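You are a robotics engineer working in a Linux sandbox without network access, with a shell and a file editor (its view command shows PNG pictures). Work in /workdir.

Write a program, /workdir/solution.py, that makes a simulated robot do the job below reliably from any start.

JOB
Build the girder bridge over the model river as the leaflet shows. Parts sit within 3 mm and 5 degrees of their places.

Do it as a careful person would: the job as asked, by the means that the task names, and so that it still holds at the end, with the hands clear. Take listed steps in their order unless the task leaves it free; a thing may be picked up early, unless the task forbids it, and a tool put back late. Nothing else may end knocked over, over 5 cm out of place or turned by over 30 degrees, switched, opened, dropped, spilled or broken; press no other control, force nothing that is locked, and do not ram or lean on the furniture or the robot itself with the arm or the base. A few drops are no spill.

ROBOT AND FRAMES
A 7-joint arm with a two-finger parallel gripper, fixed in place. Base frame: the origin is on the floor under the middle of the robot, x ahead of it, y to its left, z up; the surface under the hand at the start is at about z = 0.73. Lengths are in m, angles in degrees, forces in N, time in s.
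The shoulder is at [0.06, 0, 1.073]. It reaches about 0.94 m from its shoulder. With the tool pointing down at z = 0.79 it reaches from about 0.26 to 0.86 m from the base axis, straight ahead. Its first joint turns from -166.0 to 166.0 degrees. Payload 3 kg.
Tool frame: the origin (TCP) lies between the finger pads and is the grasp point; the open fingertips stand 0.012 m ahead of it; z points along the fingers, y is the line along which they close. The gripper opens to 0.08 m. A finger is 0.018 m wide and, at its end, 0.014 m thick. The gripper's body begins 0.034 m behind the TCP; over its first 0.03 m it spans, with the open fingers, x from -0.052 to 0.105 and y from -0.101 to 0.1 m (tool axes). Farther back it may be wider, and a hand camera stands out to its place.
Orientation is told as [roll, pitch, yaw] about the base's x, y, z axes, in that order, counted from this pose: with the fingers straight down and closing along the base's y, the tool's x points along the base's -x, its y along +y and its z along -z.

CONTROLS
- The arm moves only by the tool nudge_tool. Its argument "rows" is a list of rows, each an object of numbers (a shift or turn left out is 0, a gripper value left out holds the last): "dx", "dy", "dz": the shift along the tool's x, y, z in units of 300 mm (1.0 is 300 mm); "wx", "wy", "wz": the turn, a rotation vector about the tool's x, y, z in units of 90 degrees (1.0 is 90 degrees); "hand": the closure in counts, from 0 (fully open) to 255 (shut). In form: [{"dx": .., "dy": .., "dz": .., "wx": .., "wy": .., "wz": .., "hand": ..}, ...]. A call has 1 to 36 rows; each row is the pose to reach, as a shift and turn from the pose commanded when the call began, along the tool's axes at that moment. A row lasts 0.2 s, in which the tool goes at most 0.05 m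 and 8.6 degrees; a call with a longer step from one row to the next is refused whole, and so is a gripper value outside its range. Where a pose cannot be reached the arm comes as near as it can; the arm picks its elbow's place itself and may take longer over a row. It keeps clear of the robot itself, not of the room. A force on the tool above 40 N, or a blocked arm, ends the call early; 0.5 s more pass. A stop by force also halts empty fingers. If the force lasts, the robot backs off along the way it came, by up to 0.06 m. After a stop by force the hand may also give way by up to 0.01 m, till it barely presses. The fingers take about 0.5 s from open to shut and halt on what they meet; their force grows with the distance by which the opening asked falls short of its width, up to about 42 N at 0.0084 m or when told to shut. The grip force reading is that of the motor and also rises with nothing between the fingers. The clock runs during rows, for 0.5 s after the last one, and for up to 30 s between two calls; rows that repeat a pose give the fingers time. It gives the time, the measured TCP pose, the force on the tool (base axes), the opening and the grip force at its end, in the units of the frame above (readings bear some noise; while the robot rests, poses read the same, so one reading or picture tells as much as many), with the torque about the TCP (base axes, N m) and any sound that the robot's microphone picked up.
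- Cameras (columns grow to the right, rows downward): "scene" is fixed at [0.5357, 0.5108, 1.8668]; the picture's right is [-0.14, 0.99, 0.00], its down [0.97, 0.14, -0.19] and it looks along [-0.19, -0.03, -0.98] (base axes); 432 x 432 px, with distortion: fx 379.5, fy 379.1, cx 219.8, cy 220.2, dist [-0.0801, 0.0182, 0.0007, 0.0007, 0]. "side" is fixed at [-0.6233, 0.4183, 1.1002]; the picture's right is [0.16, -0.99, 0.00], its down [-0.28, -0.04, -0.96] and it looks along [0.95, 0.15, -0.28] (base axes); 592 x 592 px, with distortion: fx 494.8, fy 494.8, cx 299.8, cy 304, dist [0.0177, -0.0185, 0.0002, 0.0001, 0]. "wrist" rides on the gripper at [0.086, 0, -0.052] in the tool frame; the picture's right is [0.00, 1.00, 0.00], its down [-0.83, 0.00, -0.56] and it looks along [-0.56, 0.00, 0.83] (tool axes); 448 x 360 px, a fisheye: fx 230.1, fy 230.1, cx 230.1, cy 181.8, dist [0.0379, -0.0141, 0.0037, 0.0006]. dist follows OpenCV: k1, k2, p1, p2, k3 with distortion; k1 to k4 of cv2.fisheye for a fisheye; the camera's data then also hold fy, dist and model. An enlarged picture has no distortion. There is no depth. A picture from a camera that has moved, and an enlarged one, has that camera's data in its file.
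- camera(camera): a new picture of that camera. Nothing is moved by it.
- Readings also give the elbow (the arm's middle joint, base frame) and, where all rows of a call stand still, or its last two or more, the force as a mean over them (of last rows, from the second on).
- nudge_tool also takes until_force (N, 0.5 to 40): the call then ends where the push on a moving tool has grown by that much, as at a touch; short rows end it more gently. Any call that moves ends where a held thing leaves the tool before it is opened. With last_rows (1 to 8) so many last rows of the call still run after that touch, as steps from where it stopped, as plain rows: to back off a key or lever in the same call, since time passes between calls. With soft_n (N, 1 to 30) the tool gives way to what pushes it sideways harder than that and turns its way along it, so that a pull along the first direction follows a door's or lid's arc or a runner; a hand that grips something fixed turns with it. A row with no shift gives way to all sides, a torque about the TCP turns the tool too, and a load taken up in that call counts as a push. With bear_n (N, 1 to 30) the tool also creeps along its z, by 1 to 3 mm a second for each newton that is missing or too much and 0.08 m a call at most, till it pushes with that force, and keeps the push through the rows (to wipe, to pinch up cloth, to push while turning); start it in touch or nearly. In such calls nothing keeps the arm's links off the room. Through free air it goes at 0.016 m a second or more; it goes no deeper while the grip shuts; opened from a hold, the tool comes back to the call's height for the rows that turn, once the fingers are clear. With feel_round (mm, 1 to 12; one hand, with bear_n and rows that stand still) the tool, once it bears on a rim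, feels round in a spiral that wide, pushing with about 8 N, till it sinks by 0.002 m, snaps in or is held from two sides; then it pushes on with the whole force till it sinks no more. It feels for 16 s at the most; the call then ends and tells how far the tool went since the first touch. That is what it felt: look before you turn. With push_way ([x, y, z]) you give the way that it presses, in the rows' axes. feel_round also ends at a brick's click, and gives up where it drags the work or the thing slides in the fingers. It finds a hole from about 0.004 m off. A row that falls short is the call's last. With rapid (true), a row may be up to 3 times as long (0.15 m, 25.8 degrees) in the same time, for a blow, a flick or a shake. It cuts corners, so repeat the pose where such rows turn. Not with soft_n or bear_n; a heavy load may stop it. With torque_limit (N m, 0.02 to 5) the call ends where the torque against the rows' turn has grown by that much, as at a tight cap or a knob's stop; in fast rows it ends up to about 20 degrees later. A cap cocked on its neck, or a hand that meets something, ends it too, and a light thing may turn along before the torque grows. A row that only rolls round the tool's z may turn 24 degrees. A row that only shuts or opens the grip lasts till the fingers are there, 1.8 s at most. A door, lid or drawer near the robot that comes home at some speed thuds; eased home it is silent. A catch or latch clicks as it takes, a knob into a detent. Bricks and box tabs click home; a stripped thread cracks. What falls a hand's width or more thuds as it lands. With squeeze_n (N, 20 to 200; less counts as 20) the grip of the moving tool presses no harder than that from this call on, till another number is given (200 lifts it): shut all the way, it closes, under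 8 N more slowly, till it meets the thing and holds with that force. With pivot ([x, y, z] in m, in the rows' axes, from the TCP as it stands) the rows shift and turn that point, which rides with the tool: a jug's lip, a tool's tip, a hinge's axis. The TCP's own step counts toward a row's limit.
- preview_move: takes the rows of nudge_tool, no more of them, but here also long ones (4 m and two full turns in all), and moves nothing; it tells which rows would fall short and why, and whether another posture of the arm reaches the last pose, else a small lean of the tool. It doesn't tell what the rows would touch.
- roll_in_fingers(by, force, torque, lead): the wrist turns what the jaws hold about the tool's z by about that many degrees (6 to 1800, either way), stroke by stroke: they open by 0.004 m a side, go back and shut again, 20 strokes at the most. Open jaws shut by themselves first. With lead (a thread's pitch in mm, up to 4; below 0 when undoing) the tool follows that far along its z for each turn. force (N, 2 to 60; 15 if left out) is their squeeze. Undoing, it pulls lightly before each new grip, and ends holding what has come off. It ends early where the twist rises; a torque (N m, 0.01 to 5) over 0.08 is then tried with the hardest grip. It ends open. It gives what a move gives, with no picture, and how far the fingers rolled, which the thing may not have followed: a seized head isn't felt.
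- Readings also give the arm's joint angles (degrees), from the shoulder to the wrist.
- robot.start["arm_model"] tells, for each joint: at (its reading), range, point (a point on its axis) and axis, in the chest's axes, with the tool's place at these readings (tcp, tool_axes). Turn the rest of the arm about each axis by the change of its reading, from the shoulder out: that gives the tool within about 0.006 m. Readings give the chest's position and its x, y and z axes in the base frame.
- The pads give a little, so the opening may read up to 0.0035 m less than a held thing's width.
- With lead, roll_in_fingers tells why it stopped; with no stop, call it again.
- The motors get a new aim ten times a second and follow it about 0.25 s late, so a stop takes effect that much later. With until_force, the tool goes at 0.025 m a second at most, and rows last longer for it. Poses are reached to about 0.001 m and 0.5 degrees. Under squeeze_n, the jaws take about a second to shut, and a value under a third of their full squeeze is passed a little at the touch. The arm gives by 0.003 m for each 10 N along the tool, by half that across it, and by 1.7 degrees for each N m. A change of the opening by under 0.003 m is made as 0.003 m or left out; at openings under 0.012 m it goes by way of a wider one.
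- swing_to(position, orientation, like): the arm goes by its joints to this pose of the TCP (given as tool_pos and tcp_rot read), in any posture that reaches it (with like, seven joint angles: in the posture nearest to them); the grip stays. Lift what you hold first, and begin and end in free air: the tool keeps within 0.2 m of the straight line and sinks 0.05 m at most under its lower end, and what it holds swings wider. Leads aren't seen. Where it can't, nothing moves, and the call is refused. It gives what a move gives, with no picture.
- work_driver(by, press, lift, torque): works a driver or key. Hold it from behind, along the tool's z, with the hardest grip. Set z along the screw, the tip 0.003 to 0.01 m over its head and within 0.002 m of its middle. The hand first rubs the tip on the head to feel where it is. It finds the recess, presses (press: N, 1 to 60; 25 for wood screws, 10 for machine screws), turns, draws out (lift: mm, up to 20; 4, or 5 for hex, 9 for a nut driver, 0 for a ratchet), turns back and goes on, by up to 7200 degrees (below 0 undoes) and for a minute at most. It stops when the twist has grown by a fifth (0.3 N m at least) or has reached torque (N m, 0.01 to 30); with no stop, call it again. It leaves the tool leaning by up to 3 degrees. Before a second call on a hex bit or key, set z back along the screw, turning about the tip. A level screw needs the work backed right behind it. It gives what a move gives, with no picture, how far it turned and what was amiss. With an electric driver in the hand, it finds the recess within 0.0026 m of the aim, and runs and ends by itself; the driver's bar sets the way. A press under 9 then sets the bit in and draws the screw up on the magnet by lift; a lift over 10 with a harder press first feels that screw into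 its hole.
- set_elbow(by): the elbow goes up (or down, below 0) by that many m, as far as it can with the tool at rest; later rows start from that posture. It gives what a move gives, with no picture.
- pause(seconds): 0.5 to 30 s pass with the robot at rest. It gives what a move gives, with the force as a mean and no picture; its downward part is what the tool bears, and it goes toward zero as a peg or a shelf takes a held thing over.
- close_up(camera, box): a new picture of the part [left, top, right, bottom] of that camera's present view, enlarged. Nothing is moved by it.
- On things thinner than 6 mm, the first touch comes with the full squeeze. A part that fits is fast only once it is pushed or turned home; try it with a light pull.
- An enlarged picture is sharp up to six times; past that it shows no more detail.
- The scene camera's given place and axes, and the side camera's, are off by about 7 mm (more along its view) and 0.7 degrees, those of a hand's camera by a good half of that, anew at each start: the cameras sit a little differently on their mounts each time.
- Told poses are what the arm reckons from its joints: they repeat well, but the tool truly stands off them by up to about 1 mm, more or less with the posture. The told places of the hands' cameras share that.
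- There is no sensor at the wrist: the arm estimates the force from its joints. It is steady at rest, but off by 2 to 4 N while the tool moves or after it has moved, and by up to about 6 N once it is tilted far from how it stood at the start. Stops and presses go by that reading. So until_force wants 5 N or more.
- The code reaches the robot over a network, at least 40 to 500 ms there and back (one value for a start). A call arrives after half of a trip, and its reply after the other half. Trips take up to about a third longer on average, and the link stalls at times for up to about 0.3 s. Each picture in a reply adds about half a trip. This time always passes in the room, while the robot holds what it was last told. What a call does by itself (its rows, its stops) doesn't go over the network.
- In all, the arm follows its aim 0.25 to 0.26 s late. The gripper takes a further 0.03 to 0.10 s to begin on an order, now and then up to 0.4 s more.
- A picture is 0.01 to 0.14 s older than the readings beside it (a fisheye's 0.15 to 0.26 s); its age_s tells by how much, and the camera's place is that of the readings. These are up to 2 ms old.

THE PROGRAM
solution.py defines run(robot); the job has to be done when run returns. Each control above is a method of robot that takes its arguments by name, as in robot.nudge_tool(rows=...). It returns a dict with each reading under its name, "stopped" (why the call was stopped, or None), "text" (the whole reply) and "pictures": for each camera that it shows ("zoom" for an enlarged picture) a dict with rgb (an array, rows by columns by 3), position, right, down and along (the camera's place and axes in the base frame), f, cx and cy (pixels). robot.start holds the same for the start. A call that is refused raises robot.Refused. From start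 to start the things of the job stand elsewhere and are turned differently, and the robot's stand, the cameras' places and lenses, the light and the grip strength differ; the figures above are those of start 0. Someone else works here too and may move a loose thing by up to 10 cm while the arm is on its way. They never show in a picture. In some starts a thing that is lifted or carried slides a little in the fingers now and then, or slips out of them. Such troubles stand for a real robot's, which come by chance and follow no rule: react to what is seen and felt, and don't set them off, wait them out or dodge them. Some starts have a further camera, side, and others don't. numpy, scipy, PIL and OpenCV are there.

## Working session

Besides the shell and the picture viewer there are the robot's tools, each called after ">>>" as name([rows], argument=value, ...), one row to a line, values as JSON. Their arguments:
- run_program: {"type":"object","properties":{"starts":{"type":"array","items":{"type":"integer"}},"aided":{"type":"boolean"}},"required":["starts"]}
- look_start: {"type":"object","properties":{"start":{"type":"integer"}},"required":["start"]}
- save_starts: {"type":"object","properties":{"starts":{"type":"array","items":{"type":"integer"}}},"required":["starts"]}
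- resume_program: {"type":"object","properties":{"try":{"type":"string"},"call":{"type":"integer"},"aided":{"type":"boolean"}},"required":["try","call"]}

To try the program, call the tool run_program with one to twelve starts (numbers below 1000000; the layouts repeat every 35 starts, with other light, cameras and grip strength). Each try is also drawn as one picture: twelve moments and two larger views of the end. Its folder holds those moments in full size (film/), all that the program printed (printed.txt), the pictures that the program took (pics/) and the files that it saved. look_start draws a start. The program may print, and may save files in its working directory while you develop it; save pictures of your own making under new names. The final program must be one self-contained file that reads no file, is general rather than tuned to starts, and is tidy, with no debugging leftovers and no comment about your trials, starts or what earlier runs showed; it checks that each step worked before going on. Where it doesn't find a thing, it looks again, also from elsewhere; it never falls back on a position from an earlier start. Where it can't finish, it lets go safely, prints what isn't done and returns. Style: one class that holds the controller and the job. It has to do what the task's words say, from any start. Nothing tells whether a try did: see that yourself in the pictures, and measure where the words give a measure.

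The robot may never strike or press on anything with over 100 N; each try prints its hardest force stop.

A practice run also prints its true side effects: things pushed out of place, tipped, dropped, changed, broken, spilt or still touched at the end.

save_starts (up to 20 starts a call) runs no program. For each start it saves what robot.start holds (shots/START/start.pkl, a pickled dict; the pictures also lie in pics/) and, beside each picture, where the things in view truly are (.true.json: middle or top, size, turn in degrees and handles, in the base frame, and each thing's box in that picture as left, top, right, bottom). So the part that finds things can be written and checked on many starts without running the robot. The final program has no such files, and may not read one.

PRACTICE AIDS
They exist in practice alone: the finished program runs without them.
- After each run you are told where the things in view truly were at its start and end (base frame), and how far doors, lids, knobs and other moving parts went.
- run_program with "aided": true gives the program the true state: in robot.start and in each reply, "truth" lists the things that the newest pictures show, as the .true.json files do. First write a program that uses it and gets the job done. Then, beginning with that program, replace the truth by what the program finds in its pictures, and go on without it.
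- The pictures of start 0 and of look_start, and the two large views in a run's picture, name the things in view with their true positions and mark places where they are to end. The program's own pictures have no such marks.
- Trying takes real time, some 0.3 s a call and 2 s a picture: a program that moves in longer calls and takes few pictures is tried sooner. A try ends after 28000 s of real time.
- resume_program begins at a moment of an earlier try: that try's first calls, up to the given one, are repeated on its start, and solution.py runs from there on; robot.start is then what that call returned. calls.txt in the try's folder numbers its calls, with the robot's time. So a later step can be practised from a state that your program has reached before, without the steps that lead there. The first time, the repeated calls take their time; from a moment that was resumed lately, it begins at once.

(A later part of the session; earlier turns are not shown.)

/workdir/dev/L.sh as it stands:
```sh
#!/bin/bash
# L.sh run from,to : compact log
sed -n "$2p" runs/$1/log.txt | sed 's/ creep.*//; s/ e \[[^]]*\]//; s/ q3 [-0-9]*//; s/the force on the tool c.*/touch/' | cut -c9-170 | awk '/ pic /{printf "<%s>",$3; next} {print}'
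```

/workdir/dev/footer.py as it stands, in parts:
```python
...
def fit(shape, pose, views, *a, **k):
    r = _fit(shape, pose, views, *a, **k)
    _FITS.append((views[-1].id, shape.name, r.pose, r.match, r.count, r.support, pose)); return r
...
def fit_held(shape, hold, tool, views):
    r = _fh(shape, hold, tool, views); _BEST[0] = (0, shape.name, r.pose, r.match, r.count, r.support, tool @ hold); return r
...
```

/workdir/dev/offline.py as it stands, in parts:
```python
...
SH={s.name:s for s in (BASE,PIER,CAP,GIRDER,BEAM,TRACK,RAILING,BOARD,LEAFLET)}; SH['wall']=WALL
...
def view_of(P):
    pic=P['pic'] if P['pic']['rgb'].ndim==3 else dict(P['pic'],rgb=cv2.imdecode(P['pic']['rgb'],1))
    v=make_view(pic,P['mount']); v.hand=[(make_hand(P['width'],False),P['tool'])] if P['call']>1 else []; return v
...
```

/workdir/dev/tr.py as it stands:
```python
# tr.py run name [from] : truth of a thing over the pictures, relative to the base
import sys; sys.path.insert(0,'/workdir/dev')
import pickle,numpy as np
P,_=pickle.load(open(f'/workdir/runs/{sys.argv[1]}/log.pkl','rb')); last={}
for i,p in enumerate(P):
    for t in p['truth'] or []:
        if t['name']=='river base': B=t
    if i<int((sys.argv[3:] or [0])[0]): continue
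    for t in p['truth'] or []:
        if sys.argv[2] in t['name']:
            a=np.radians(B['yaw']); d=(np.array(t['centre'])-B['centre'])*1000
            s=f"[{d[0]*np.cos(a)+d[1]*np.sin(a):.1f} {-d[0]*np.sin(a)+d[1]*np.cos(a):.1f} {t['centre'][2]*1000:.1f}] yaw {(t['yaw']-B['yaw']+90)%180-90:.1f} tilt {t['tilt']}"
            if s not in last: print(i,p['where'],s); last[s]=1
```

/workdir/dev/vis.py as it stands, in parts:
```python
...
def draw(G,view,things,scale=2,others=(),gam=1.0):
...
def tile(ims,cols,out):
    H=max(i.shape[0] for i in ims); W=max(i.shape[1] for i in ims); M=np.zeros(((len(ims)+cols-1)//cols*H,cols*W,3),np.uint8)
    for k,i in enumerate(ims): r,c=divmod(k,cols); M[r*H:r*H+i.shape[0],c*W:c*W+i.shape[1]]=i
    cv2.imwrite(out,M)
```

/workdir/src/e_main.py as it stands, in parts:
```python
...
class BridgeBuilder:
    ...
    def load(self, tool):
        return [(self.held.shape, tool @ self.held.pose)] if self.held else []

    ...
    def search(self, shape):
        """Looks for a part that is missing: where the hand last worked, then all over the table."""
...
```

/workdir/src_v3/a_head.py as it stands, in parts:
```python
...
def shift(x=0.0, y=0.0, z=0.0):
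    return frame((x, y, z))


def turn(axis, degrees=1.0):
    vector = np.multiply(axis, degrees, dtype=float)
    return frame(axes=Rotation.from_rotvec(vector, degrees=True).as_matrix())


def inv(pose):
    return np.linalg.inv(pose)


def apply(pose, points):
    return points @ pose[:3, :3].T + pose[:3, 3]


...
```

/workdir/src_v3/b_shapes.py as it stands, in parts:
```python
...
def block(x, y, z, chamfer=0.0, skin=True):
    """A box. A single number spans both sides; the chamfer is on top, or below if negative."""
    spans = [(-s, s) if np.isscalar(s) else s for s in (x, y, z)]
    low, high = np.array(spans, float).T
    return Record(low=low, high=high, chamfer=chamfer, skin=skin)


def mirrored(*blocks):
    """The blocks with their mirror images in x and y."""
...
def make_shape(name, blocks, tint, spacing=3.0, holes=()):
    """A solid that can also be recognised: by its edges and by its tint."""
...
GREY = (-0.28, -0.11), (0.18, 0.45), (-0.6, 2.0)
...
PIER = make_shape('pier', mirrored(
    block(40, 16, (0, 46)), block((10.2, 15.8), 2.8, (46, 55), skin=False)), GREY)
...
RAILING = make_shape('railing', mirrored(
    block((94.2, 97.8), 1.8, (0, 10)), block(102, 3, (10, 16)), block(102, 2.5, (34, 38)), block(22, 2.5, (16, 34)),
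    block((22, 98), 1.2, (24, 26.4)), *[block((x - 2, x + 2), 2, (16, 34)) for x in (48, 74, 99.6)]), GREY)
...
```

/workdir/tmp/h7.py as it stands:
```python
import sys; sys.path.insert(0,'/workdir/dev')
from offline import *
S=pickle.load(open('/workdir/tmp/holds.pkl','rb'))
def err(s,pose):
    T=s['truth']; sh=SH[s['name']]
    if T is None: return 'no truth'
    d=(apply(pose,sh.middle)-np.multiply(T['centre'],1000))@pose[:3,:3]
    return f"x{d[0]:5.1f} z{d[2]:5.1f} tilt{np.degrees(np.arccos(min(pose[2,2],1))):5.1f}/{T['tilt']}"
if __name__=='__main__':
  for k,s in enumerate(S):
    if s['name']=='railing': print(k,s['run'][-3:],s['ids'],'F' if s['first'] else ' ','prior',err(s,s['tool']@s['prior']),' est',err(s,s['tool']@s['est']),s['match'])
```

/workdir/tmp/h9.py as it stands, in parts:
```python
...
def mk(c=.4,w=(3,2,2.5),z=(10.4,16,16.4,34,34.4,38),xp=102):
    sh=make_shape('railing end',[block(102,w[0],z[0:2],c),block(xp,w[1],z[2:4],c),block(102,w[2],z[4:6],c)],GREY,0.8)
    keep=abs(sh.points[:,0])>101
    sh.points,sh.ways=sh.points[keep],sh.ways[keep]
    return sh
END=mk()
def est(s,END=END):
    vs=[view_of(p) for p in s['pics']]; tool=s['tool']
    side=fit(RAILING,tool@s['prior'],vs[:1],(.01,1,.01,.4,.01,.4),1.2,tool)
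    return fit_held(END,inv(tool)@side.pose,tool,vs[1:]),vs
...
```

View /workdir/tmp/a.png

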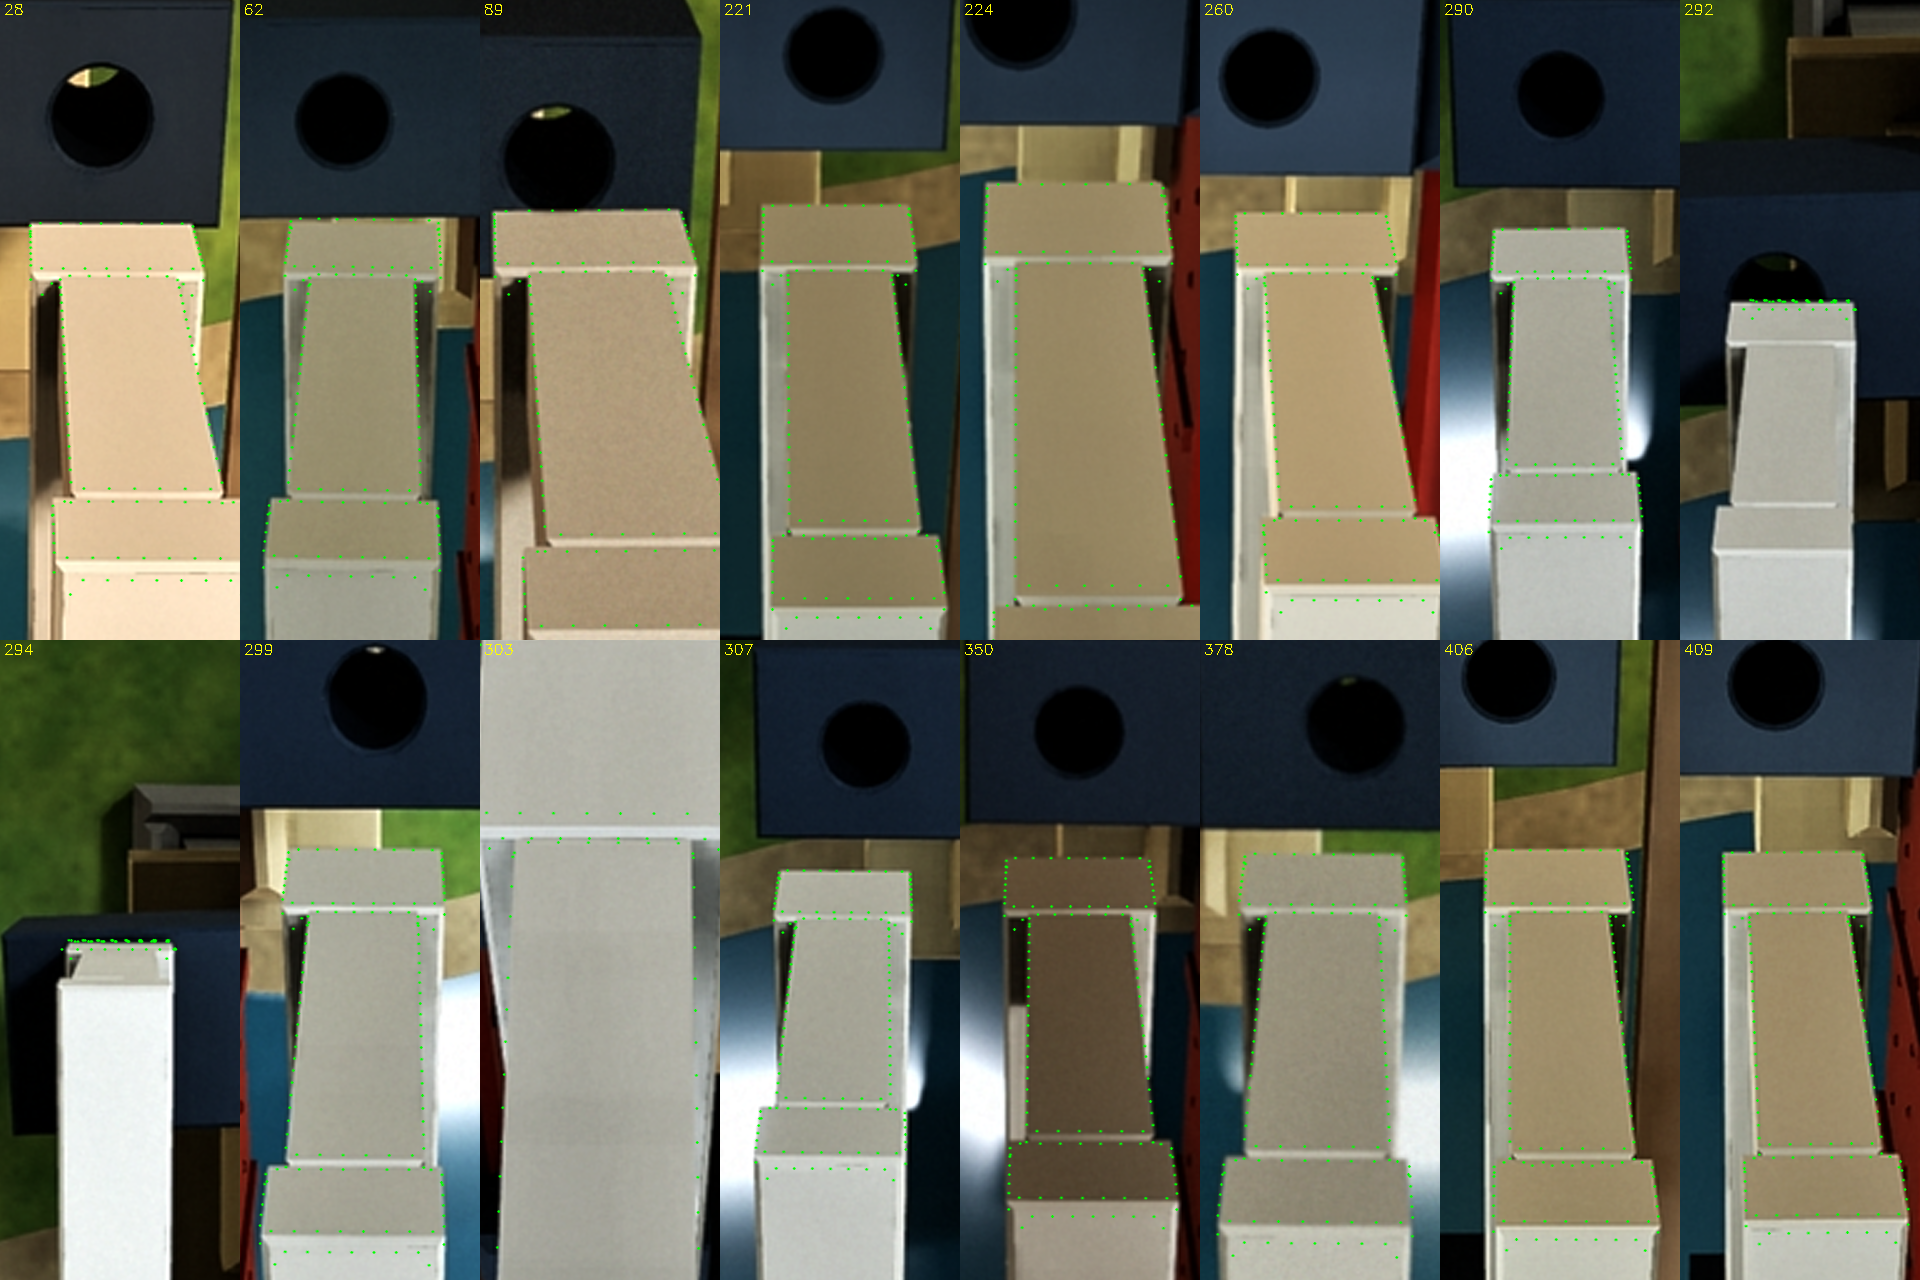

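```bash
cd /workdir && cat > tmp/h10.py <<'E'
import sys; sys.path.insert(0,'/workdir/dev'); sys.path.insert(0,'/workdir/tmp')
from h9 import *
K=[k for k,s in enumerate(S) if s['name']=='railing' and s['truth'] and s['truth']['tilt']<3 and s['first']]
D=[]
for k in K:
    r,vs=est(S[k]); D.append((S[k],r.pose,vs[1]))
def score(END):
    M=[];E=[]
    for s,pose,v in D:
        r=max((fit(END,s['tool']@shift(z=z)@turn(Y,p)@inv(s['tool'])@pose,[v],(1.5,.5,1.5,.4,1,.4),.4,s['tool']) for z,p in((0,0),(.5,.5),(-.5,-.5))),key=lambda r:r.match); M.append(r.match)
        d=(apply(r.pose,RAILING.middle)-np.multiply(s['truth']['centre'],1000))@r.pose[:3,:3]; p=(apply(s['tool']@s['prior'],RAILING.middle)-np.multiply(s['truth']['centre'],1000))@r.pose[:3,:3]
        E.append((d[0]-p[0],d[2],np.degrees(np.arccos(r.pose[2,2]))-s['truth']['tilt']))
    return f'{np.mean(M):.3f} {np.mean(E,0)} {np.std(E,0)}'
for c in (.25,.3,.4):
  for xp in (102,101.8):
    for z in ((10.3,16,16,34,34.3,38),(10.3,16,16.3,34,34.3,38),(10,16,16,34,34,38),(10.3,16,16,34.2,34.3,38)):
      print(c,xp,z,score(mk(c,z=z,xp=xp)),flush=True)
E
python tmp/h10.py
```

```text
0.25 102 (10.3, 16, 16, 34, 34.3, 38) 0.703 [0.49 3.67 0.49] [0.53 0.98 0.54]
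0.25 102 (10.3, 16, 16.3, 34, 34.3, 38) 0.704 [0.5  3.65 0.5 ] [0.54 0.83 0.47]
0.25 102 (10, 16, 16, 34, 34, 38) 0.708 [0.45 3.72 0.52] [0.51 0.91 0.45]
0.25 102 (10.3, 16, 16, 34.2, 34.3, 38) 0.712 [0.48 3.59 0.46] [0.53 1.02 0.52]
0.25 101.8 (10.3, 16, 16, 34, 34.3, 38) 0.703 [0.54 3.59 0.45] [0.57 0.94 0.48]
0.25 101.8 (10.3, 16, 16.3, 34, 34.3, 38) 0.708 [0.55 3.51 0.44] [0.57 0.86 0.44]
0.25 101.8 (10, 16, 16, 34, 34, 38) 0.697 [0.54 3.76 0.52] [0.55 0.83 0.46]
0.25 101.8 (10.3, 16, 16, 34.2, 34.3, 38) 0.702 [0.54 3.65 0.48] [0.57 0.94 0.49]
0.3 102 (10.3, 16, 16, 34, 34.3, 38) 0.697 [0.49 3.64 0.45] [0.55 0.96 0.5 ]
0.3 102 (10.3, 16, 16.3, 34, 34.3, 38) 0.700 [0.5  3.63 0.47] [0.55 0.86 0.45]
0.3 102 (10, 16, 16, 34, 34, 38) 0.705 [0.47 3.73 0.48] [0.52 0.87 0.45]
0.3 102 (10.3, 16, 16, 34.2, 34.3, 38) 0.704 [0.47 3.52 0.41] [0.53 0.99 0.53]
0.3 101.8 (10.3, 16, 16, 34, 34.3, 38) 0.695 [0.56 3.65 0.44] [0.58 0.94 0.46]
0.3 101.8 (10.3, 16, 16.3, 34, 34.3, 38) 0.700 [0.58 3.65 0.44] [0.6  0.89 0.45]
0.3 101.8 (10, 16, 16, 34, 34, 38) 0.692 [0.55 3.83 0.51] [0.57 0.89 0.48]
0.3 101.8 (10.3, 16, 16, 34.2, 34.3, 38) 0.694 [0.55 3.57 0.44] [0.58 0.93 0.46]
0.4 102 (10.3, 16, 16, 34, 34.3, 38) 0.686 [0.52 3.46 0.34] [0.56 1.1  0.52]
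0.4 102 (10.3, 16, 16.3, 34, 34.3, 38) 0.689 [0.56 3.52 0.36] [0.57 0.91 0.45]
0.4 102 (10, 16, 16, 34, 34, 38) 0.695 [0.51 3.75 0.41] [0.57 0.88 0.45]
0.4 102 (10.3, 16, 16, 34.2, 34.3, 38) 0.692 [0.52 3.54 0.36] [0.57 1.05 0.53]
0.4 101.8 (10.3, 16, 16, 34, 34.3, 38) 0.706 [0.54 3.79 0.43] [0.61 1.04 0.56]
0.4 101.8 (10.3, 16, 16.3, 34, 34.3, 38) 0.685 [0.63 3.46 0.34] [0.62 0.85 0.44]
0.4 101.8 (10, 16, 16, 34, 34, 38) 0.709 [0.55 4.02 0.5 ] [0.57 1.   0.54]
0.4 101.8 (10.3, 16, 16, 34.2, 34.3, 38) 0.706 [0.52 3.8  0.44] [0.62 1.1  0.56]
```

```bash
cd /workdir && sed -i '/^for c in/,$d' tmp/h10.py && cat >> tmp/h10.py <<'E'
for w in ((3,2,2.5),(3.06,2,2.5),(3,2.06,2.5),(3,2,2.56),(3.05,2.05,2.55),(3.08,2.08,2.58),(3.1,2.1,2.6),(3.1,2.05,2.6),(3.1,2.1,2.55),(3.05,2.1,2.6),(3.12,2.12,2.62),(3.15,2.1,2.65)):
      print(w,score(mk(.25,w=w,z=(10.25,16,16,34,34.25,38))),flush=True)
E
python tmp/h10.py
```

```text
(3, 2, 2.5) 0.708 [0.47 3.6  0.48] [0.52 0.94 0.48]
(3.06, 2, 2.5) 0.706 [0.44 3.26 0.43] [0.46 0.92 0.49]
(3, 2.06, 2.5) 0.707 [0.38 3.04 0.34] [0.48 1.15 0.49]
(3, 2, 2.56) 0.706 [0.38 3.02 0.38] [0.45 0.83 0.46]
(3.05, 2.05, 2.55) 0.706 [0.29 2.28 0.24] [0.42 0.94 0.44]
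(3.08, 2.08, 2.58) 0.704 [0.17 1.46 0.16] [0.45 1.03 0.37]
(3.1, 2.1, 2.6) 0.703 [0.09 0.96 0.15] [0.48 1.05 0.35]
(3.1, 2.05, 2.6) 0.703 [0.19 1.52 0.19] [0.44 0.95 0.4 ]
(3.1, 2.1, 2.55) 0.704 [0.19 1.53 0.17] [0.45 1.08 0.4 ]
(3.05, 2.1, 2.6) 0.704 [0.13 1.39 0.16] [0.45 1.19 0.36]
(3.12, 2.12, 2.62) 0.702 [0.02 0.54 0.15] [0.53 1.16 0.33]
(3.15, 2.1, 2.65) 0.699 [-0.01  0.25  0.15] [0.57 1.08 0.36]
```

```bash
cd /workdir && cat > tmp/s1.py <<'E'
import re,glob,sys,numpy as np,collections
D=collections.defaultdict(list)
for f in sorted(glob.glob(f'/workdir/runs/{sys.argv[1]}*/log.txt')):
    L=open(f).read().split('\n'); far=False
    for i,l in enumerate(L):
        if '== complete' in l: far=False
        if '== rescan' in l or ('sits_right track' in l and any('sits_right' in x for x in L[i+1:i+2])): far=True
        m=re.search(r'sits_right (.*?) (True|False) \[(.*?)\].*m=([\d.]+)',l)
        if m: D[m[1],far,m[2]].append(np.r_[np.array(m[3].split(),float),float(m[4])])
np.set_printoptions(precision=1,suppress=True,linewidth=200)
for k in sorted(D):
    a=np.array(D[k])
    if k[2]=='True': print(k,len(a),'mean',a.mean(0)[:6],'max',abs(a).max(0)[:6],'minmatch',a[:,6].min())
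    else: print(k,len(a),[list(map(float,x)) for x in a if x[6]>.42])
E
python tmp/s1.py 021; dev/L.sh 021_start126 128,190 | cut -c1-150 | sed 's/ F \[.*\] w/ w/'; python dev/tr.py 021_start126 pier | tail -22
```

```text
('cap', False, 'True') 12 mean [ 0.1 -0.   0.3  0.  -0.1 -0. ] max [0.4 0.2 0.8 0.3 0.6 0.4] minmatch 0.59
('cross beam', False, 'True') 24 mean [-0.2  0.   0.2  0.1 -0.  -0. ] max [1.  0.6 1.  1.3 0.4 0.5] minmatch 0.67
('cross beam', True, 'False') 1 []
('cross beam', True, 'True') 3 mean [-0.1  0.4  0.   1.5 -0.3  0.1] max [0.4 0.8 0.5 2.7 0.4 0.2] minmatch 0.68
('girder', False, 'True') 12 mean [-0.1  0.   0.3  0.1  0.   0. ] max [0.8 0.6 0.7 0.8 0.1 0.2] minmatch 0.62
('pier', False, 'True') 12 mean [-0.2 -0.   0.7  0.  -0.2 -0.1] max [1.2 0.4 1.1 0.8 0.6 0.5] minmatch 0.59
('pier', True, 'False') 2 []
('pier', True, 'True') 3 mean [ 0.2 -0.1  1.4 -0.   0.2  0.1] max [0.6 0.3 1.7 0.8 0.5 0.4] minmatch 0.65
('railing', False, 'False') 1 [[5.7, 1.5, 2.5, 0.5, 0.9, -0.5, 0.47]]
('railing', False, 'True') 14 mean [-0.3  0.2  0.8 -0.   0.1 -0. ] max [1.8 0.6 1.6 0.7 0.5 0.5] minmatch 0.54
('railing', True, 'False') 7 [[-0.5, 0.2, 2.8, -0.6, 0.8, -0.3, 0.63], [-0.5, 0.2, 2.8, -0.6, 0.8, -0.3, 0.63], [-1.1, -0.3, 2.9, -0.3, 0.6, 0.2, 0.74], [-0.6, 0.9, 2.8, -0.7, 0.7, -0.5, 0.54], [2.1, 3.1, -1.5, 1.6, -6.0, -1.1, 0.59], [2.1, 3.1, -1.5, 1.6, -6.0, -1.1, 0.59]]
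('railing', True, 'True') 14 mean [-0.2 -0.1  0.9 -0.   0.1  0.1] max [1.7 0.6 2.7 0.6 0.6 0.3] minmatch 0.52
('track', False, 'True') 6 mean [-0.1 -0.3  0.1 -0.1  0.2  0.1] max [0.9 0.8 0.7 0.6 0.4 0.4] minmatch 0.66
('track', True, 'True') 10 mean [ 0.1  0.1 -0.1  0.3 -0.1 -0.1] max [1.1 0.5 0.7 1.  0.4 0.2] minmatch 0.61
  hold [-0.5 0 -0.7 -0.3 -2.5 0] m=0.78/0.15 n=141
  base [-0.7 -2 -0.6 -0.1 0 0] m=0.63
  #99 nudge 3 ['until'] t=203.3 [488.1 489.8 799] [-0.8, -32.2, -134.1] w 32.0 q [62 14 61 -9 91 -173] 
<27>  hold [0.4 0 -2 0 -2.6 0.1] m=0.74/0.14 n=140
  base [0.2 0.2 -0.1 0 -0.1 0] m=0.65
  #101 nudge 2 ['until'] t=205.2 [487.3 488.8 796.2] [-0.5, -30.1, -134.8] w 32.0 q [59 12 66 -8 86 -173] 
<28>  hold [-0.1 0 0.8 0 1 0] m=0.74/0.14 n=140
  base [-0.4 -0.2 0 0 0 0] m=0.66
  #103 nudge 1 ['until'] t=207.0 [487.9 489 799.2] [-0.4, -30.9, -134.8] w 32.0 q [60 12 64 -8 88 -173] 
<29>  hold [0 0 0 0 0 0] m=0.74/0.14 n=140
  base [-0.1 -0.1 -0.4 0 0 -0.1] m=0.68
  #105 nudge 2 [] t=208.9 [487.3 489.8 795.5] [-0.4, -30.9, -134.8] w 32.0 q [60 12 64 -8 88 -173] 
  #106 nudge 1 ['until'] t=210.2 [487 489.4 791] [-0.4, -31.1, -134.9] w 32.0 q [61 12 64 -8 88 -173] stopped in row 1: touch
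<30>  hold [-0.7 0 -0.1 0 -0.6 -0.1] m=0.72/0.14 n=139
  base [0.3 0.2 0.5 0 0 0] m=0.66
  #108 nudge 3 [] t=212.3 [487 489.5 802.1] [-0.4, -30.9, -134.8] w 32.0 q [60 12 64 -8 88 -173] 
  #109 nudge 1 ['until'] t=213.2 [488.1 489.4 797.6] [-0.4, -30.5, -134.8] w 32.0 q [60 12 64 -8 87 -173] 
<31>  hold [0.6 0 0.2 0 0.6 0.2] m=0.74/0.14 n=140
  base [-0.2 0.2 -0.1 0 0 0] m=0.66
  #111 nudge 2 [] t=215.2 [487.7 489.3 796.2] [-0.5, -30.9, -134.3] w 32.0 q [60 12 64 -8 88 -173] 
  #112 nudge 2 ['until'] t=216.4 [487.4 489.3 792] [-0.4, -30.9, -134.3] w 32.0 q [61 12 64 -8 88 -173] stopped in row 2: touch
<32>  hold [0.1 0 0.8 0 1.3 0] m=0.72/0.14 n=140
  base [0.2 -0.4 0 0 0 0] m=0.69
  #114 nudge 3 [] t=218.5 [488.1 489.8 803.1] [-0.4, -30.9, -134.3] w 32.0 q [60 13 64 -8 88 -173] 
  #115 nudge 1 ['until'] t=219.4 [487.4 489 799] [-0.4, -32.3, -134.7] w 32.0 q [62 13 61 -8 90 -173] 
<33>  hold [-0.2 0 -0.9 0 -1.4 -0.1] m=0.76/0.15 n=140
  base [0.1 0.2 0 0 0 0] m=0.65
  #117 nudge 1 ['until'] t=221.1 [487.6 489.8 797.8] [-0.4, -30.9, -134.7] w 32.0 q [60 13 64 -8 88 -173] 
<34>  hold [0 0 0 0 0 0] m=0.74/0.14 n=140
  base [-0.1 -0.5 -0.5 0 0 0] m=0.65
  #119 nudge 2 [] t=222.9 [487.5 489.2 794.9] [-0.4, -31.0, -134.7] w 32.0 q [60 13 64 -8 88 -173] 
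  #120 nudge 1 ['until'] t=224.2 [486.8 488.7 790.7] [-0.3, -31.1, -134.9] w 32.0 q [61 13 64 -8 88 -173] stopped in row 1: touch
<35>  hold [-0.8 0 -0.6 0 -1.2 -0.2] m=0.72/0.13 n=140
  base [0.2 0.6 0.6 0 0 -0.1] m=0.66
  #122 nudge 3 [] t=226.2 [487.1 489.2 802.2] [-0.3, -30.6, -134.9] w 32.0 q [59 13 65 -8 88 -172] 
  #123 nudge 1 ['until'] t=227.1 [487.5 489.5 797.1] [-0.3, -29.6, -134.8] w 32.0 q [59 13 66 -9 86 -172] 
<36>  hold [0.8 0 0.6 0 1.3 0.1] m=0.74/0.14 n=140
  base [0 -0.2 -0.2 0.1 0.1 0.1] m=0.67
  #125 nudge 1 ['until'] t=229.0 [487.7 488.8 797.2] [-0.3, -31.1, -134.9] w 32.0 q [60 13 63 -9 88 -172] 
<37>  hold [0 0 0.1 0 0 0] m=0.74/0.14 n=140
  base [-0.3 0.3 1 0 0 0] m=0.65
  #127 nudge 2 [] t=230.9 [488.1 489.4 796.4] [-0.3, -30.7, -134.8] w 32.0 q [60 13 64 -9 88 -172] 
  #128 nudge 2 ['until'] t=232.2 [487.8 489.4 791.8] [-0.2, -30.7, -134.9] w 32.0 q [61 13 64 -9 87 -172] stopped in row 2: touch
<38>  hold [0.3 0 1 -0.1 1.7 -0.1] m=0.74/0.14 n=141
  base [0.1 -0.2 -0.7 0 0 0] m=0.69
  #130 nudge 3 [] t=234.3 [487.9 489.7 802.5] [-0.3, -30.7, -134.9] w 32.0 q [60 13 64 -9 88 -172] 
!! build_in the pier does not go home [0.77, 0.47, 0.77, 0.43, 0.61, 0.69, 0.68, 0.25]
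== recover 1
  #131 nudge 2 [] t=235.4 [488 489.8 817.6] [-0.3, -30.7, -134.9] w 32.0 q [58 14 64 -9 89 -172] 
== set_down 1
  #132 nudge 16 [] t=239.4 [127.7 614 808.4] [-0.2, -32.6, -133.7] w 32.0 q [52 24 84 -1 75 -145] 
28 measure [-84.9 -0.0 773.0] yaw -1.0 tilt 0
28 measure [85.6 -0.7 782.0] yaw 0.0 tilt 5
29 measure [85.6 -0.7 784.0] yaw 0.0 tilt 4
30 measure [84.9 -1.4 776.0] yaw 0.0 tilt 4
31 measure [86.3 -0.0 783.0] yaw 0.0 tilt 4
32 measure [85.6 -0.7 777.0] yaw 0.0 tilt 4
33 measure [86.3 -1.4 784.0] yaw 0.0 tilt 3
34 measure [85.6 -0.7 782.0] yaw 0.0 tilt 4
35 measure [85.6 -2.1 776.0] yaw 0.0 tilt 4
37 measure [85.6 -0.7 783.0] yaw 0.0 tilt 4
39 set_down [-256.7 -167.6 794.0] yaw 1.0 tilt 2
40 look [-256.7 -166.2 765.0] yaw 1.0 tilt 0
46 measure [83.4 1.4 801.0] yaw 0.0 tilt 0
47 measure [84.9 -0.0 786.0] yaw 0.0 tilt 0
48 build_in [85.6 -0.7 773.0] yaw 0.0 tilt 0
52 measure [-84.9 -1.4 827.0] yaw 0.0 tilt 0
53 measure [-84.9 -0.0 813.0] yaw 0.0 tilt 1
54 build_in [-84.9 -0.0 800.0] yaw 0.0 tilt 0
58 measure [85.6 2.1 827.0] yaw 0.0 tilt 0
59 measure [85.6 0.7 812.0] yaw 0.0 tilt 0
60 build_in [84.9 -0.0 800.0] yaw 0.0 tilt 0
78 build_in [85.6 -0.7 800.0] yaw 0.0 tilt 0
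```

```bash
cd /workdir && cat > tmp/h11.py <<'E'
import sys; sys.path.insert(0,'/workdir/dev'); sys.path.insert(0,'/workdir/tmp')
from h7 import *
ims=[]
for a in sys.argv[1:]:
    run,i=a.split(':'); s=next(s for s in S if s['run'].endswith(run) and int(i) in s['ids'] and s['run'][:3]=='021'); sh=SH[s['name']]
    v=view_of(s['pics'][0]); print(a,s['name'],'prior',err(s,s['tool']@s['prior']),'est',err(s,s['tool']@s['est']),s['match'])
    T=[(sh,s['tool']@s['prior'],'',(0,0,255)),(sh,s['tool']@s['est'],'',(0,255,0))]
    ims.append(draw(G,v,T,1.45,others=[]) if 0 else cv2.addWeighted(draw(G,v,T[:1],1.45),.5,draw(G,v,T[1:],1.45),.5,0))
tile(ims,3,'/workdir/tmp/a.png')
E
grep -n -B3 "hold" runs/021_start143/log.txt | sed -n 1,6p | cut -c1-150;grep -n -B3 "hold" runs/021_start143/log.txt | grep -B3 "m=0.[0-3]" | grep "pic\|hold" | cut -c1-90; python - <<'E'
import pickle
S=pickle.load(open('/workdir/tmp/holds.pkl','rb'))
for s in S:
    if s['match']<.5 and s['run'][:3]=='021': print(s['run'],s['ids'],s['name'],s['match'])
E
```

```text
51-[  206]   #38 nudge 15 [] t=78.6 [448 530.1 812.8] [-0.1, 0.2, 166.9] e [-0.2 -0.2 -0.1 -0.1 0 0] F [0 1 -2] w 31.7 q [45 33 100 -34 44 -93] 
52-[  210]   #39 set_e 0 ['by'] t=79.9 [447.8 530.3 812.8] [-0.1, 0.2, 166.9] e [0 0 0 0 0 0] F [0 1 0] w 31.7 q [40 16 102 -17 40 -103] 
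53-[  212]   #40 pic 13 creep [-0.1 0.2 0.4 0 -0.1 0]
54:[  213]   hold [9.7 0 8.5 -0.2 5.1 0.2] m=0.35/0.07 n=318
55-[  213]   base [0.7 0.4 -0.2 0 0 0] m=0.67
56-[  221]   #41 nudge 3 ['until'] t=82.9 [439.8 531 807.9] [-0.4, -4.8, 166.9] e [0.4 -0.5 -1.7 0.2 0.1 0.2] F [1 1 2] w 31.7 q [42 20 101 -13 41 -10
53-[  212]   #40 pic 13 creep [-0.1 0.2 0.4 0 -0.1 0]
54:[  213]   hold [9.7 0 8.5 -0.2 5.1 0.2] m=0.35/0.07 n=318
57-[  223]   #42 pic 14 creep [-0.1 -0.2 -0.8 0 0 -0.1]
58:[  224]   hold [0 0 0 0 0 0] m=0.34/0.06 n=306
64-[  247]   #45 pic 15 creep [0.3 -0.2 0.1 0 0 0]
65:[  248]   hold [0 0 0 0 0 0] m=0.25/-0.00 n=285
580-[ 2356]   #433 pic 121 creep [0.1 -0.8 0 -0.1 -0.1 0]
581:[ 2357]   hold [0 0 0 0 0 0] m=0.26/0.00 n=332
587-[ 2374]   #436 pic 122 creep [-0.1 0.1 0.1 -0.1 0 0]
588:[ 2375]   hold [0 0 0 0 0 0] m=0.27/0.01 n=330
021_start140 [124, 125] railing 0.48
021_start143 [13] pier 0.35
021_start143 [14] pier 0.34
021_start143 [15] pier 0.25
021_start143 [121] cross beam 0.26
021_start143 [122] cross beam 0.27
021_start167 [26] pier 0.3
```

```bash
cd /workdir && python tmp/h11.py 126:26 126:29 143:13 143:14 143:121 167:26
```

```text
126:26 pier prior x  0.3 z  0.8 tilt  0.3/1 est x -0.4 z  1.7 tilt  2.7/1 0.78
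126:29 pier prior x  0.6 z  2.4 tilt  0.1/4 est x  0.6 z  2.4 tilt  0.1/4 0.74
143:13 pier prior no truth est no truth 0.35
143:14 pier prior no truth est no truth 0.34
143:121 cross beam prior no truth est no truth 0.26
167:26 pier prior x  0.8 z -1.0 tilt 90.1/98 est x  0.8 z -1.0 tilt 90.1/98 0.3
```

View /workdir/tmp/a.png

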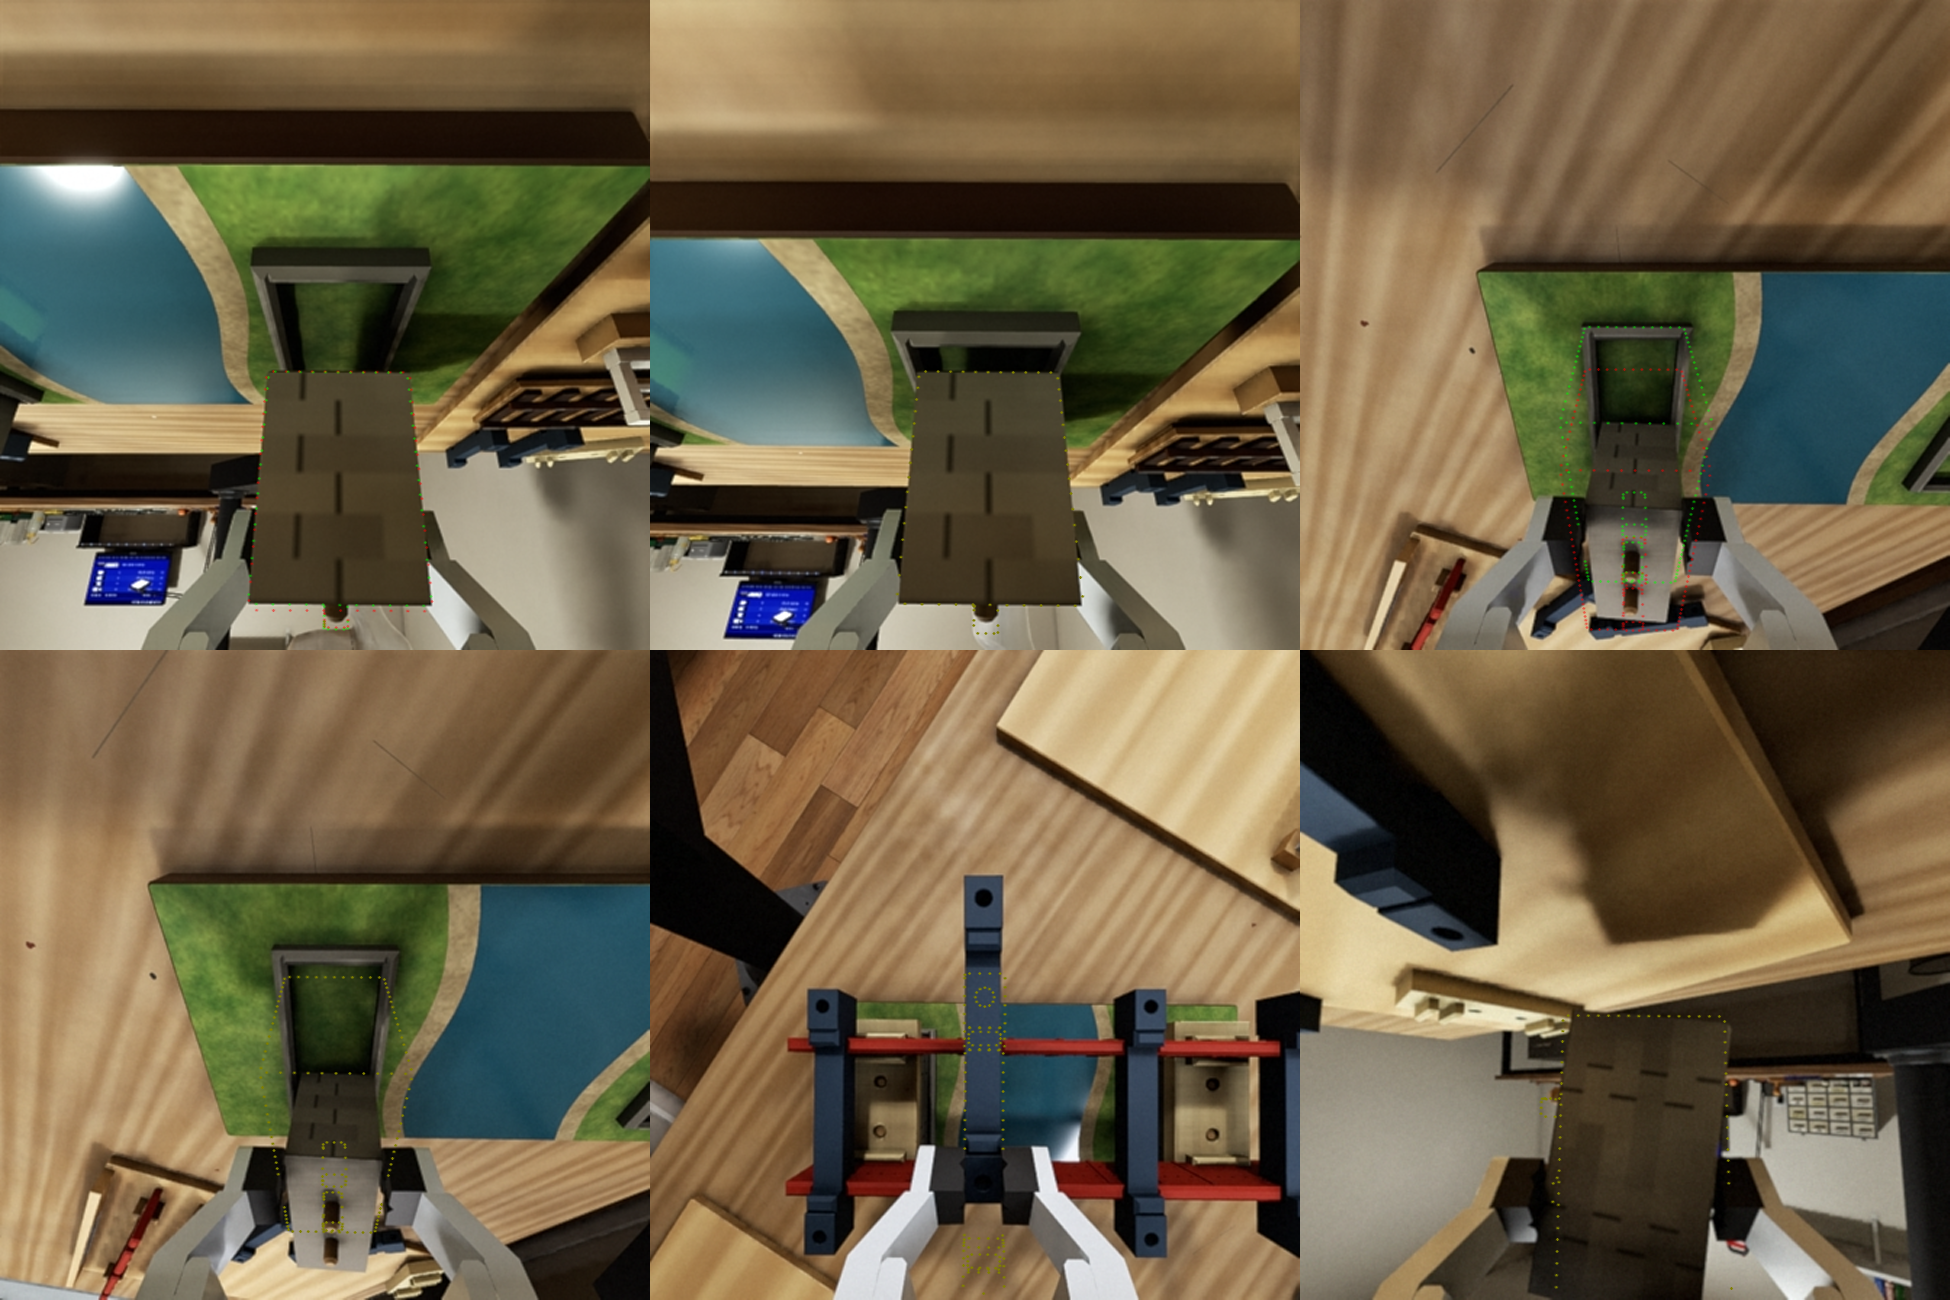

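```bash
cd /workdir && cat > tmp/h12.py <<'E'
import sys; sys.path.insert(0,'/workdir/dev'); sys.path.insert(0,'/workdir/tmp')
from h7 import *
s0=next(s for s in S if s['run']=='021_start126' and 26 in s['ids']); s1=next(s for s in S if s['run']=='021_start126' and 29 in s['ids'])
v=view_of(s0['pics'][0]); ims=[]
for pose in (s0['prior'],s1['est']):
    T=[(PIER,s0['tool']@pose)]; ims.append(draw(G,v,T,5,gam=.6)[1220:2240,780:1560])
    r=fit(PIER,s0['tool']@pose,[v],(.01,)*6,.3,s0['tool']); print(r.match)
tile(ims,2,'/workdir/tmp/a.png')
E
python tmp/h12.py; dev/L.sh 021_start143 39,54 | cut -c1-170;  python dev/tr.py 021_start143 pier | head -8
```

```text
0.5795095235431876
0.6765212215526102
== complete pier 0
  plan 0.19 grasp [0 0 38][180 0 180] open 46.0 direct
  #29 nudge 24 [] t=64.7 [134.7 600 861.9] [-25.9, -0.1, 125.2] F [2 -3 -1] w 46.1 q [25 13 122 -60 28 9] 
  #30 nudge 3 [] t=65.9 [112.2 620.1 852.9] [-27.6, -0.7, 129.7] F [0 -3 -1] w 46.1 q [28 12 119 -64 27 11] 
<11>  #32 nudge 8 [] t=68.4 [144.9 645.5 833.2] [0.1, 0.0, 129.6] F [1 -1 -1] w 46.1 q [41 30 103 -28 44 -30] 
<12>  locate pier True [-0.8 -0.7 -0.4 -0.6 -0.2 -0.2] [144.1 645.3 739.1][-0.4 -0.3 129.3] m=0.67/0.37 n=391
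  #34 nudge 2 [] t=69.9 [145 645.3 821.9] [0.0, -0.7, 129.6] F [1 -1 -1] w 46.1 q [42 30 103 -28 42 -30] 
  #35 nudge 5 ['until'] t=72.3 [144.6 645 776.5] [-0.3, -0.3, 129.1] F [-2 -2 -1] w 46.1 q [47 26 101 -31 39 -28] 
  #36 nudge 2 ['squee'] t=73.5 [144.5 644.9 776.7] [0.0, 0.0, 129.1] F [-1 0 1] w 32.0 q [47 27 101 -31 40 -28] 
  #37 nudge 4 [] t=75.0 [145 644.7 799.3] [-0.1, -0.1, 129.1] F [-1 -3 0] w 32.0 q [44 28 102 -30 41 -28] 
  #38 nudge 15 [] t=78.6 [448 530.1 812.8] [-0.1, 0.2, 166.9] F [0 1 -2] w 31.7 q [45 33 100 -34 44 -93] 
  #39 set_e 0 ['by'] t=79.9 [447.8 530.3 812.8] [-0.1, 0.2, 166.9] F [0 1 0] w 31.7 q [40 16 102 -17 40 -103] 
<13>  hold [9.7 0 8.5 -0.2 5.1 0.2] m=0.35/0.07 n=318
0 g [-129.8 -322.5 765.0] yaw -37.0 tilt 0
0 g [6.0 -314.7 745.0] yaw -6.0 tilt 11
0 g [278.0 431.6 757.0] yaw 66.0 tilt 0
0 g [323.4 204.0 746.0] yaw 65.0 tilt 10
13 measure [-85.1 -36.1 784.0] yaw 0.0 tilt 4
14 measure [-83.8 -46.0 783.0] yaw 0.0 tilt 6
15 set_down [198.5 113.6 789.0] yaw -31.0 tilt 6
16 look [198.5 113.6 768.0] yaw -32.0 tilt 4
```

View /workdir/tmp/a.png

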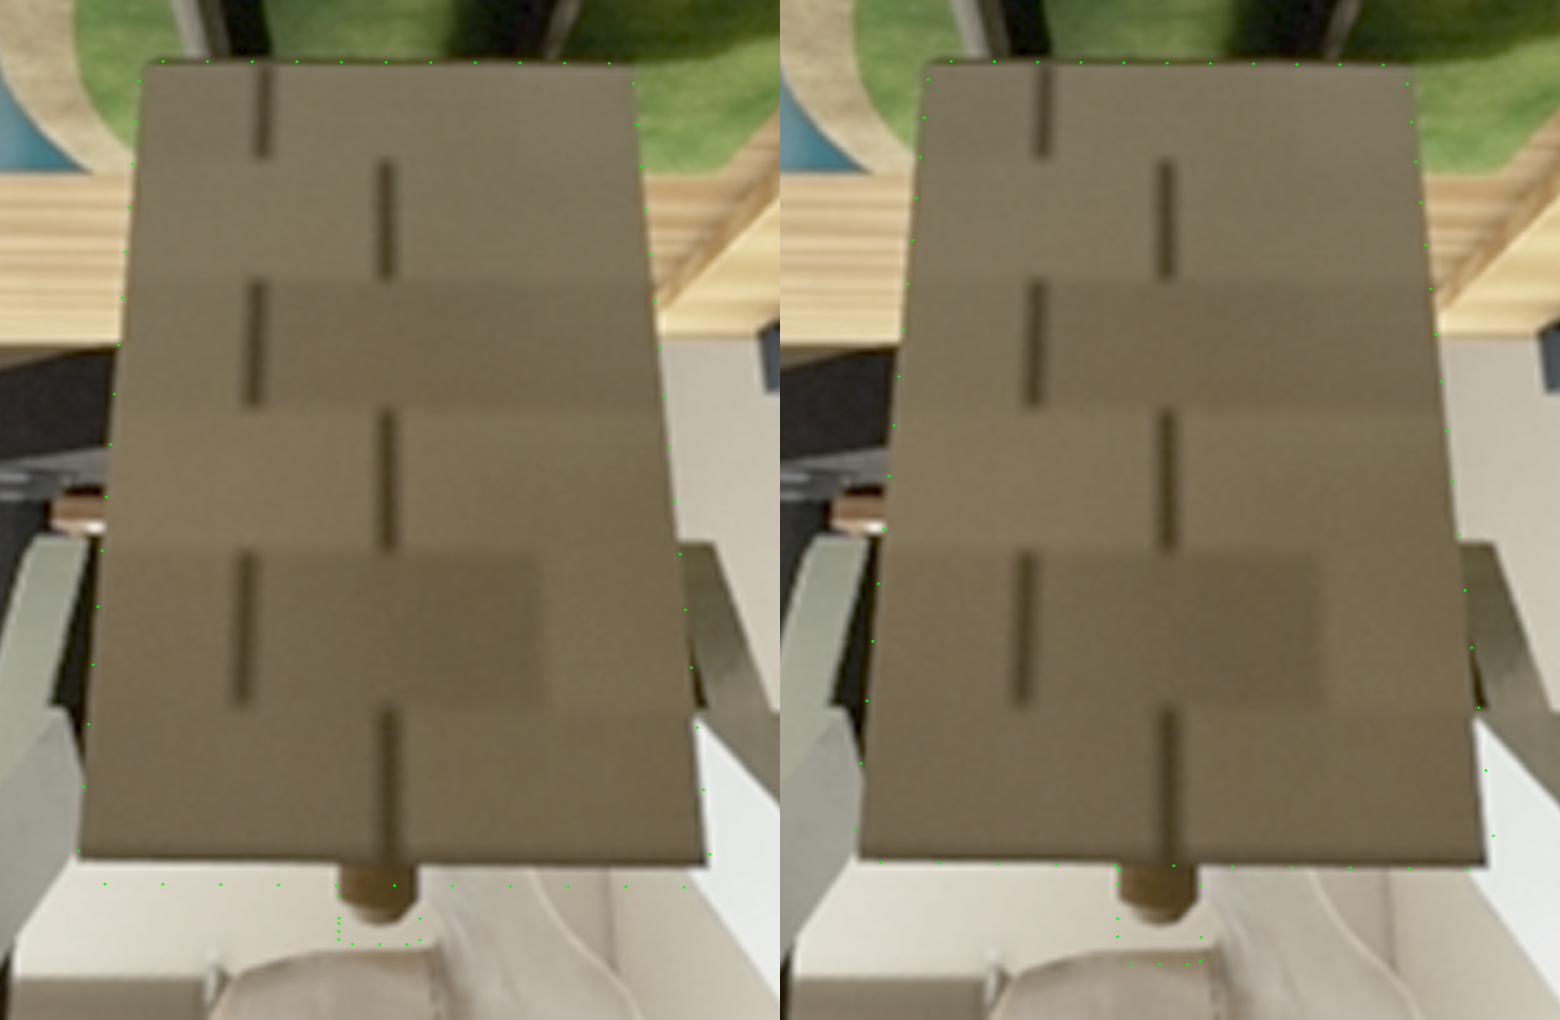

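```bash
cd /workdir && cat > tmp/h13.py <<'E'
import sys; sys.path.insert(0,'/workdir/dev'); sys.path.insert(0,'/workdir/tmp')
from h7 import *
import collections
D=collections.defaultdict(list)
for s in S: D[s['name']].append(s['match'])
for k,v in D.items(): print(k,len(v),np.sort(v)[:14],np.median(v))
def E(s,pose):
    T=s['truth']; d=(apply(pose,SH[s['name']].middle)-np.multiply(T['centre'],1000))@pose[:3,:3]
    return d[0],d[2],np.degrees(np.arccos(min(pose[2,2],1)))-T['tilt']
K=[s for s in S if s['name']=='pier' and s['truth'] and s['truth']['tilt']<20 and (s['first'] or s['run']=='021_start126')]
V=[view_of(s['pics'][0]) for s in K]
peg=block((10.2,15.8),2.8,(46,55),skin=False); peg2=block((10.2,15.8),2.8,(46,55),1.3,skin=False)
def run(tag,sh):
    e=np.array([(*E(s,(r:=fit_held(sh,s['prior'],s['tool'],[v])).pose),r.match) for s,v in zip(K,V)])
    print(tag,len(e),'mean',e.mean(0),'rms',np.sqrt((e**2).mean(0))[:3],'max',abs(e).max(0)[:3],flush=True)
run('as is',PIER)
for c in (.6,1):
    run(f'bevel {c}',make_shape('pier',mirrored(block(40,16,(0,23),-c),block(40,16,(23,46),c),peg2),GREY))
run('trim',make_shape('pier',mirrored(block(39.7,16,(0.3,45.7)),block((10.2,15.8),2.8,(45.7,54.5),skin=False)),GREY))
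E
python tmp/h13.py
```

```text
pier 107 [0.25 0.3  0.34 0.35 0.57 0.58 0.61 0.62 0.62 0.63 0.63 0.63 0.63 0.63] 0.72
cap 61 [0.64 0.64 0.65 0.66 0.66 0.66 0.67 0.67 0.67 0.67 0.67 0.68 0.68 0.68] 0.7
girder 40 [0.58 0.59 0.59 0.62 0.63 0.63 0.65 0.66 0.66 0.66 0.67 0.67 0.67 0.67] 0.69
cross beam 120 [0.26 0.27 0.58 0.59 0.61 0.61 0.63 0.63 0.63 0.63 0.64 0.64 0.64 0.64] 0.71
track 23 [0.45 0.58 0.58 0.59 0.59 0.59 0.59 0.59 0.6  0.61 0.62 0.63 0.63 0.63] 0.63
railing 60 [0.48 0.53 0.56 0.57 0.58 0.59 0.6  0.62 0.62 0.62 0.63 0.63 0.63 0.63] 0.7
as is 42 mean [ 0.17  1.4  -0.65  0.72] rms [0.72 1.78 2.04] max [1.77 3.92 4.26]
bevel 0.6 42 mean [ 0.24  1.31 -0.49  0.68] rms [0.82 1.5  1.66] max [2.23 3.29 4.17]
bevel 1 42 mean [ 0.28  1.19 -0.08  0.62] rms [1.01 1.5  1.31] max [2.51 2.79 3.99]
trim 42 mean [ 0.21  0.98 -0.01  0.74] rms [0.79 1.29 1.22] max [2.21 2.78 4.07]
```

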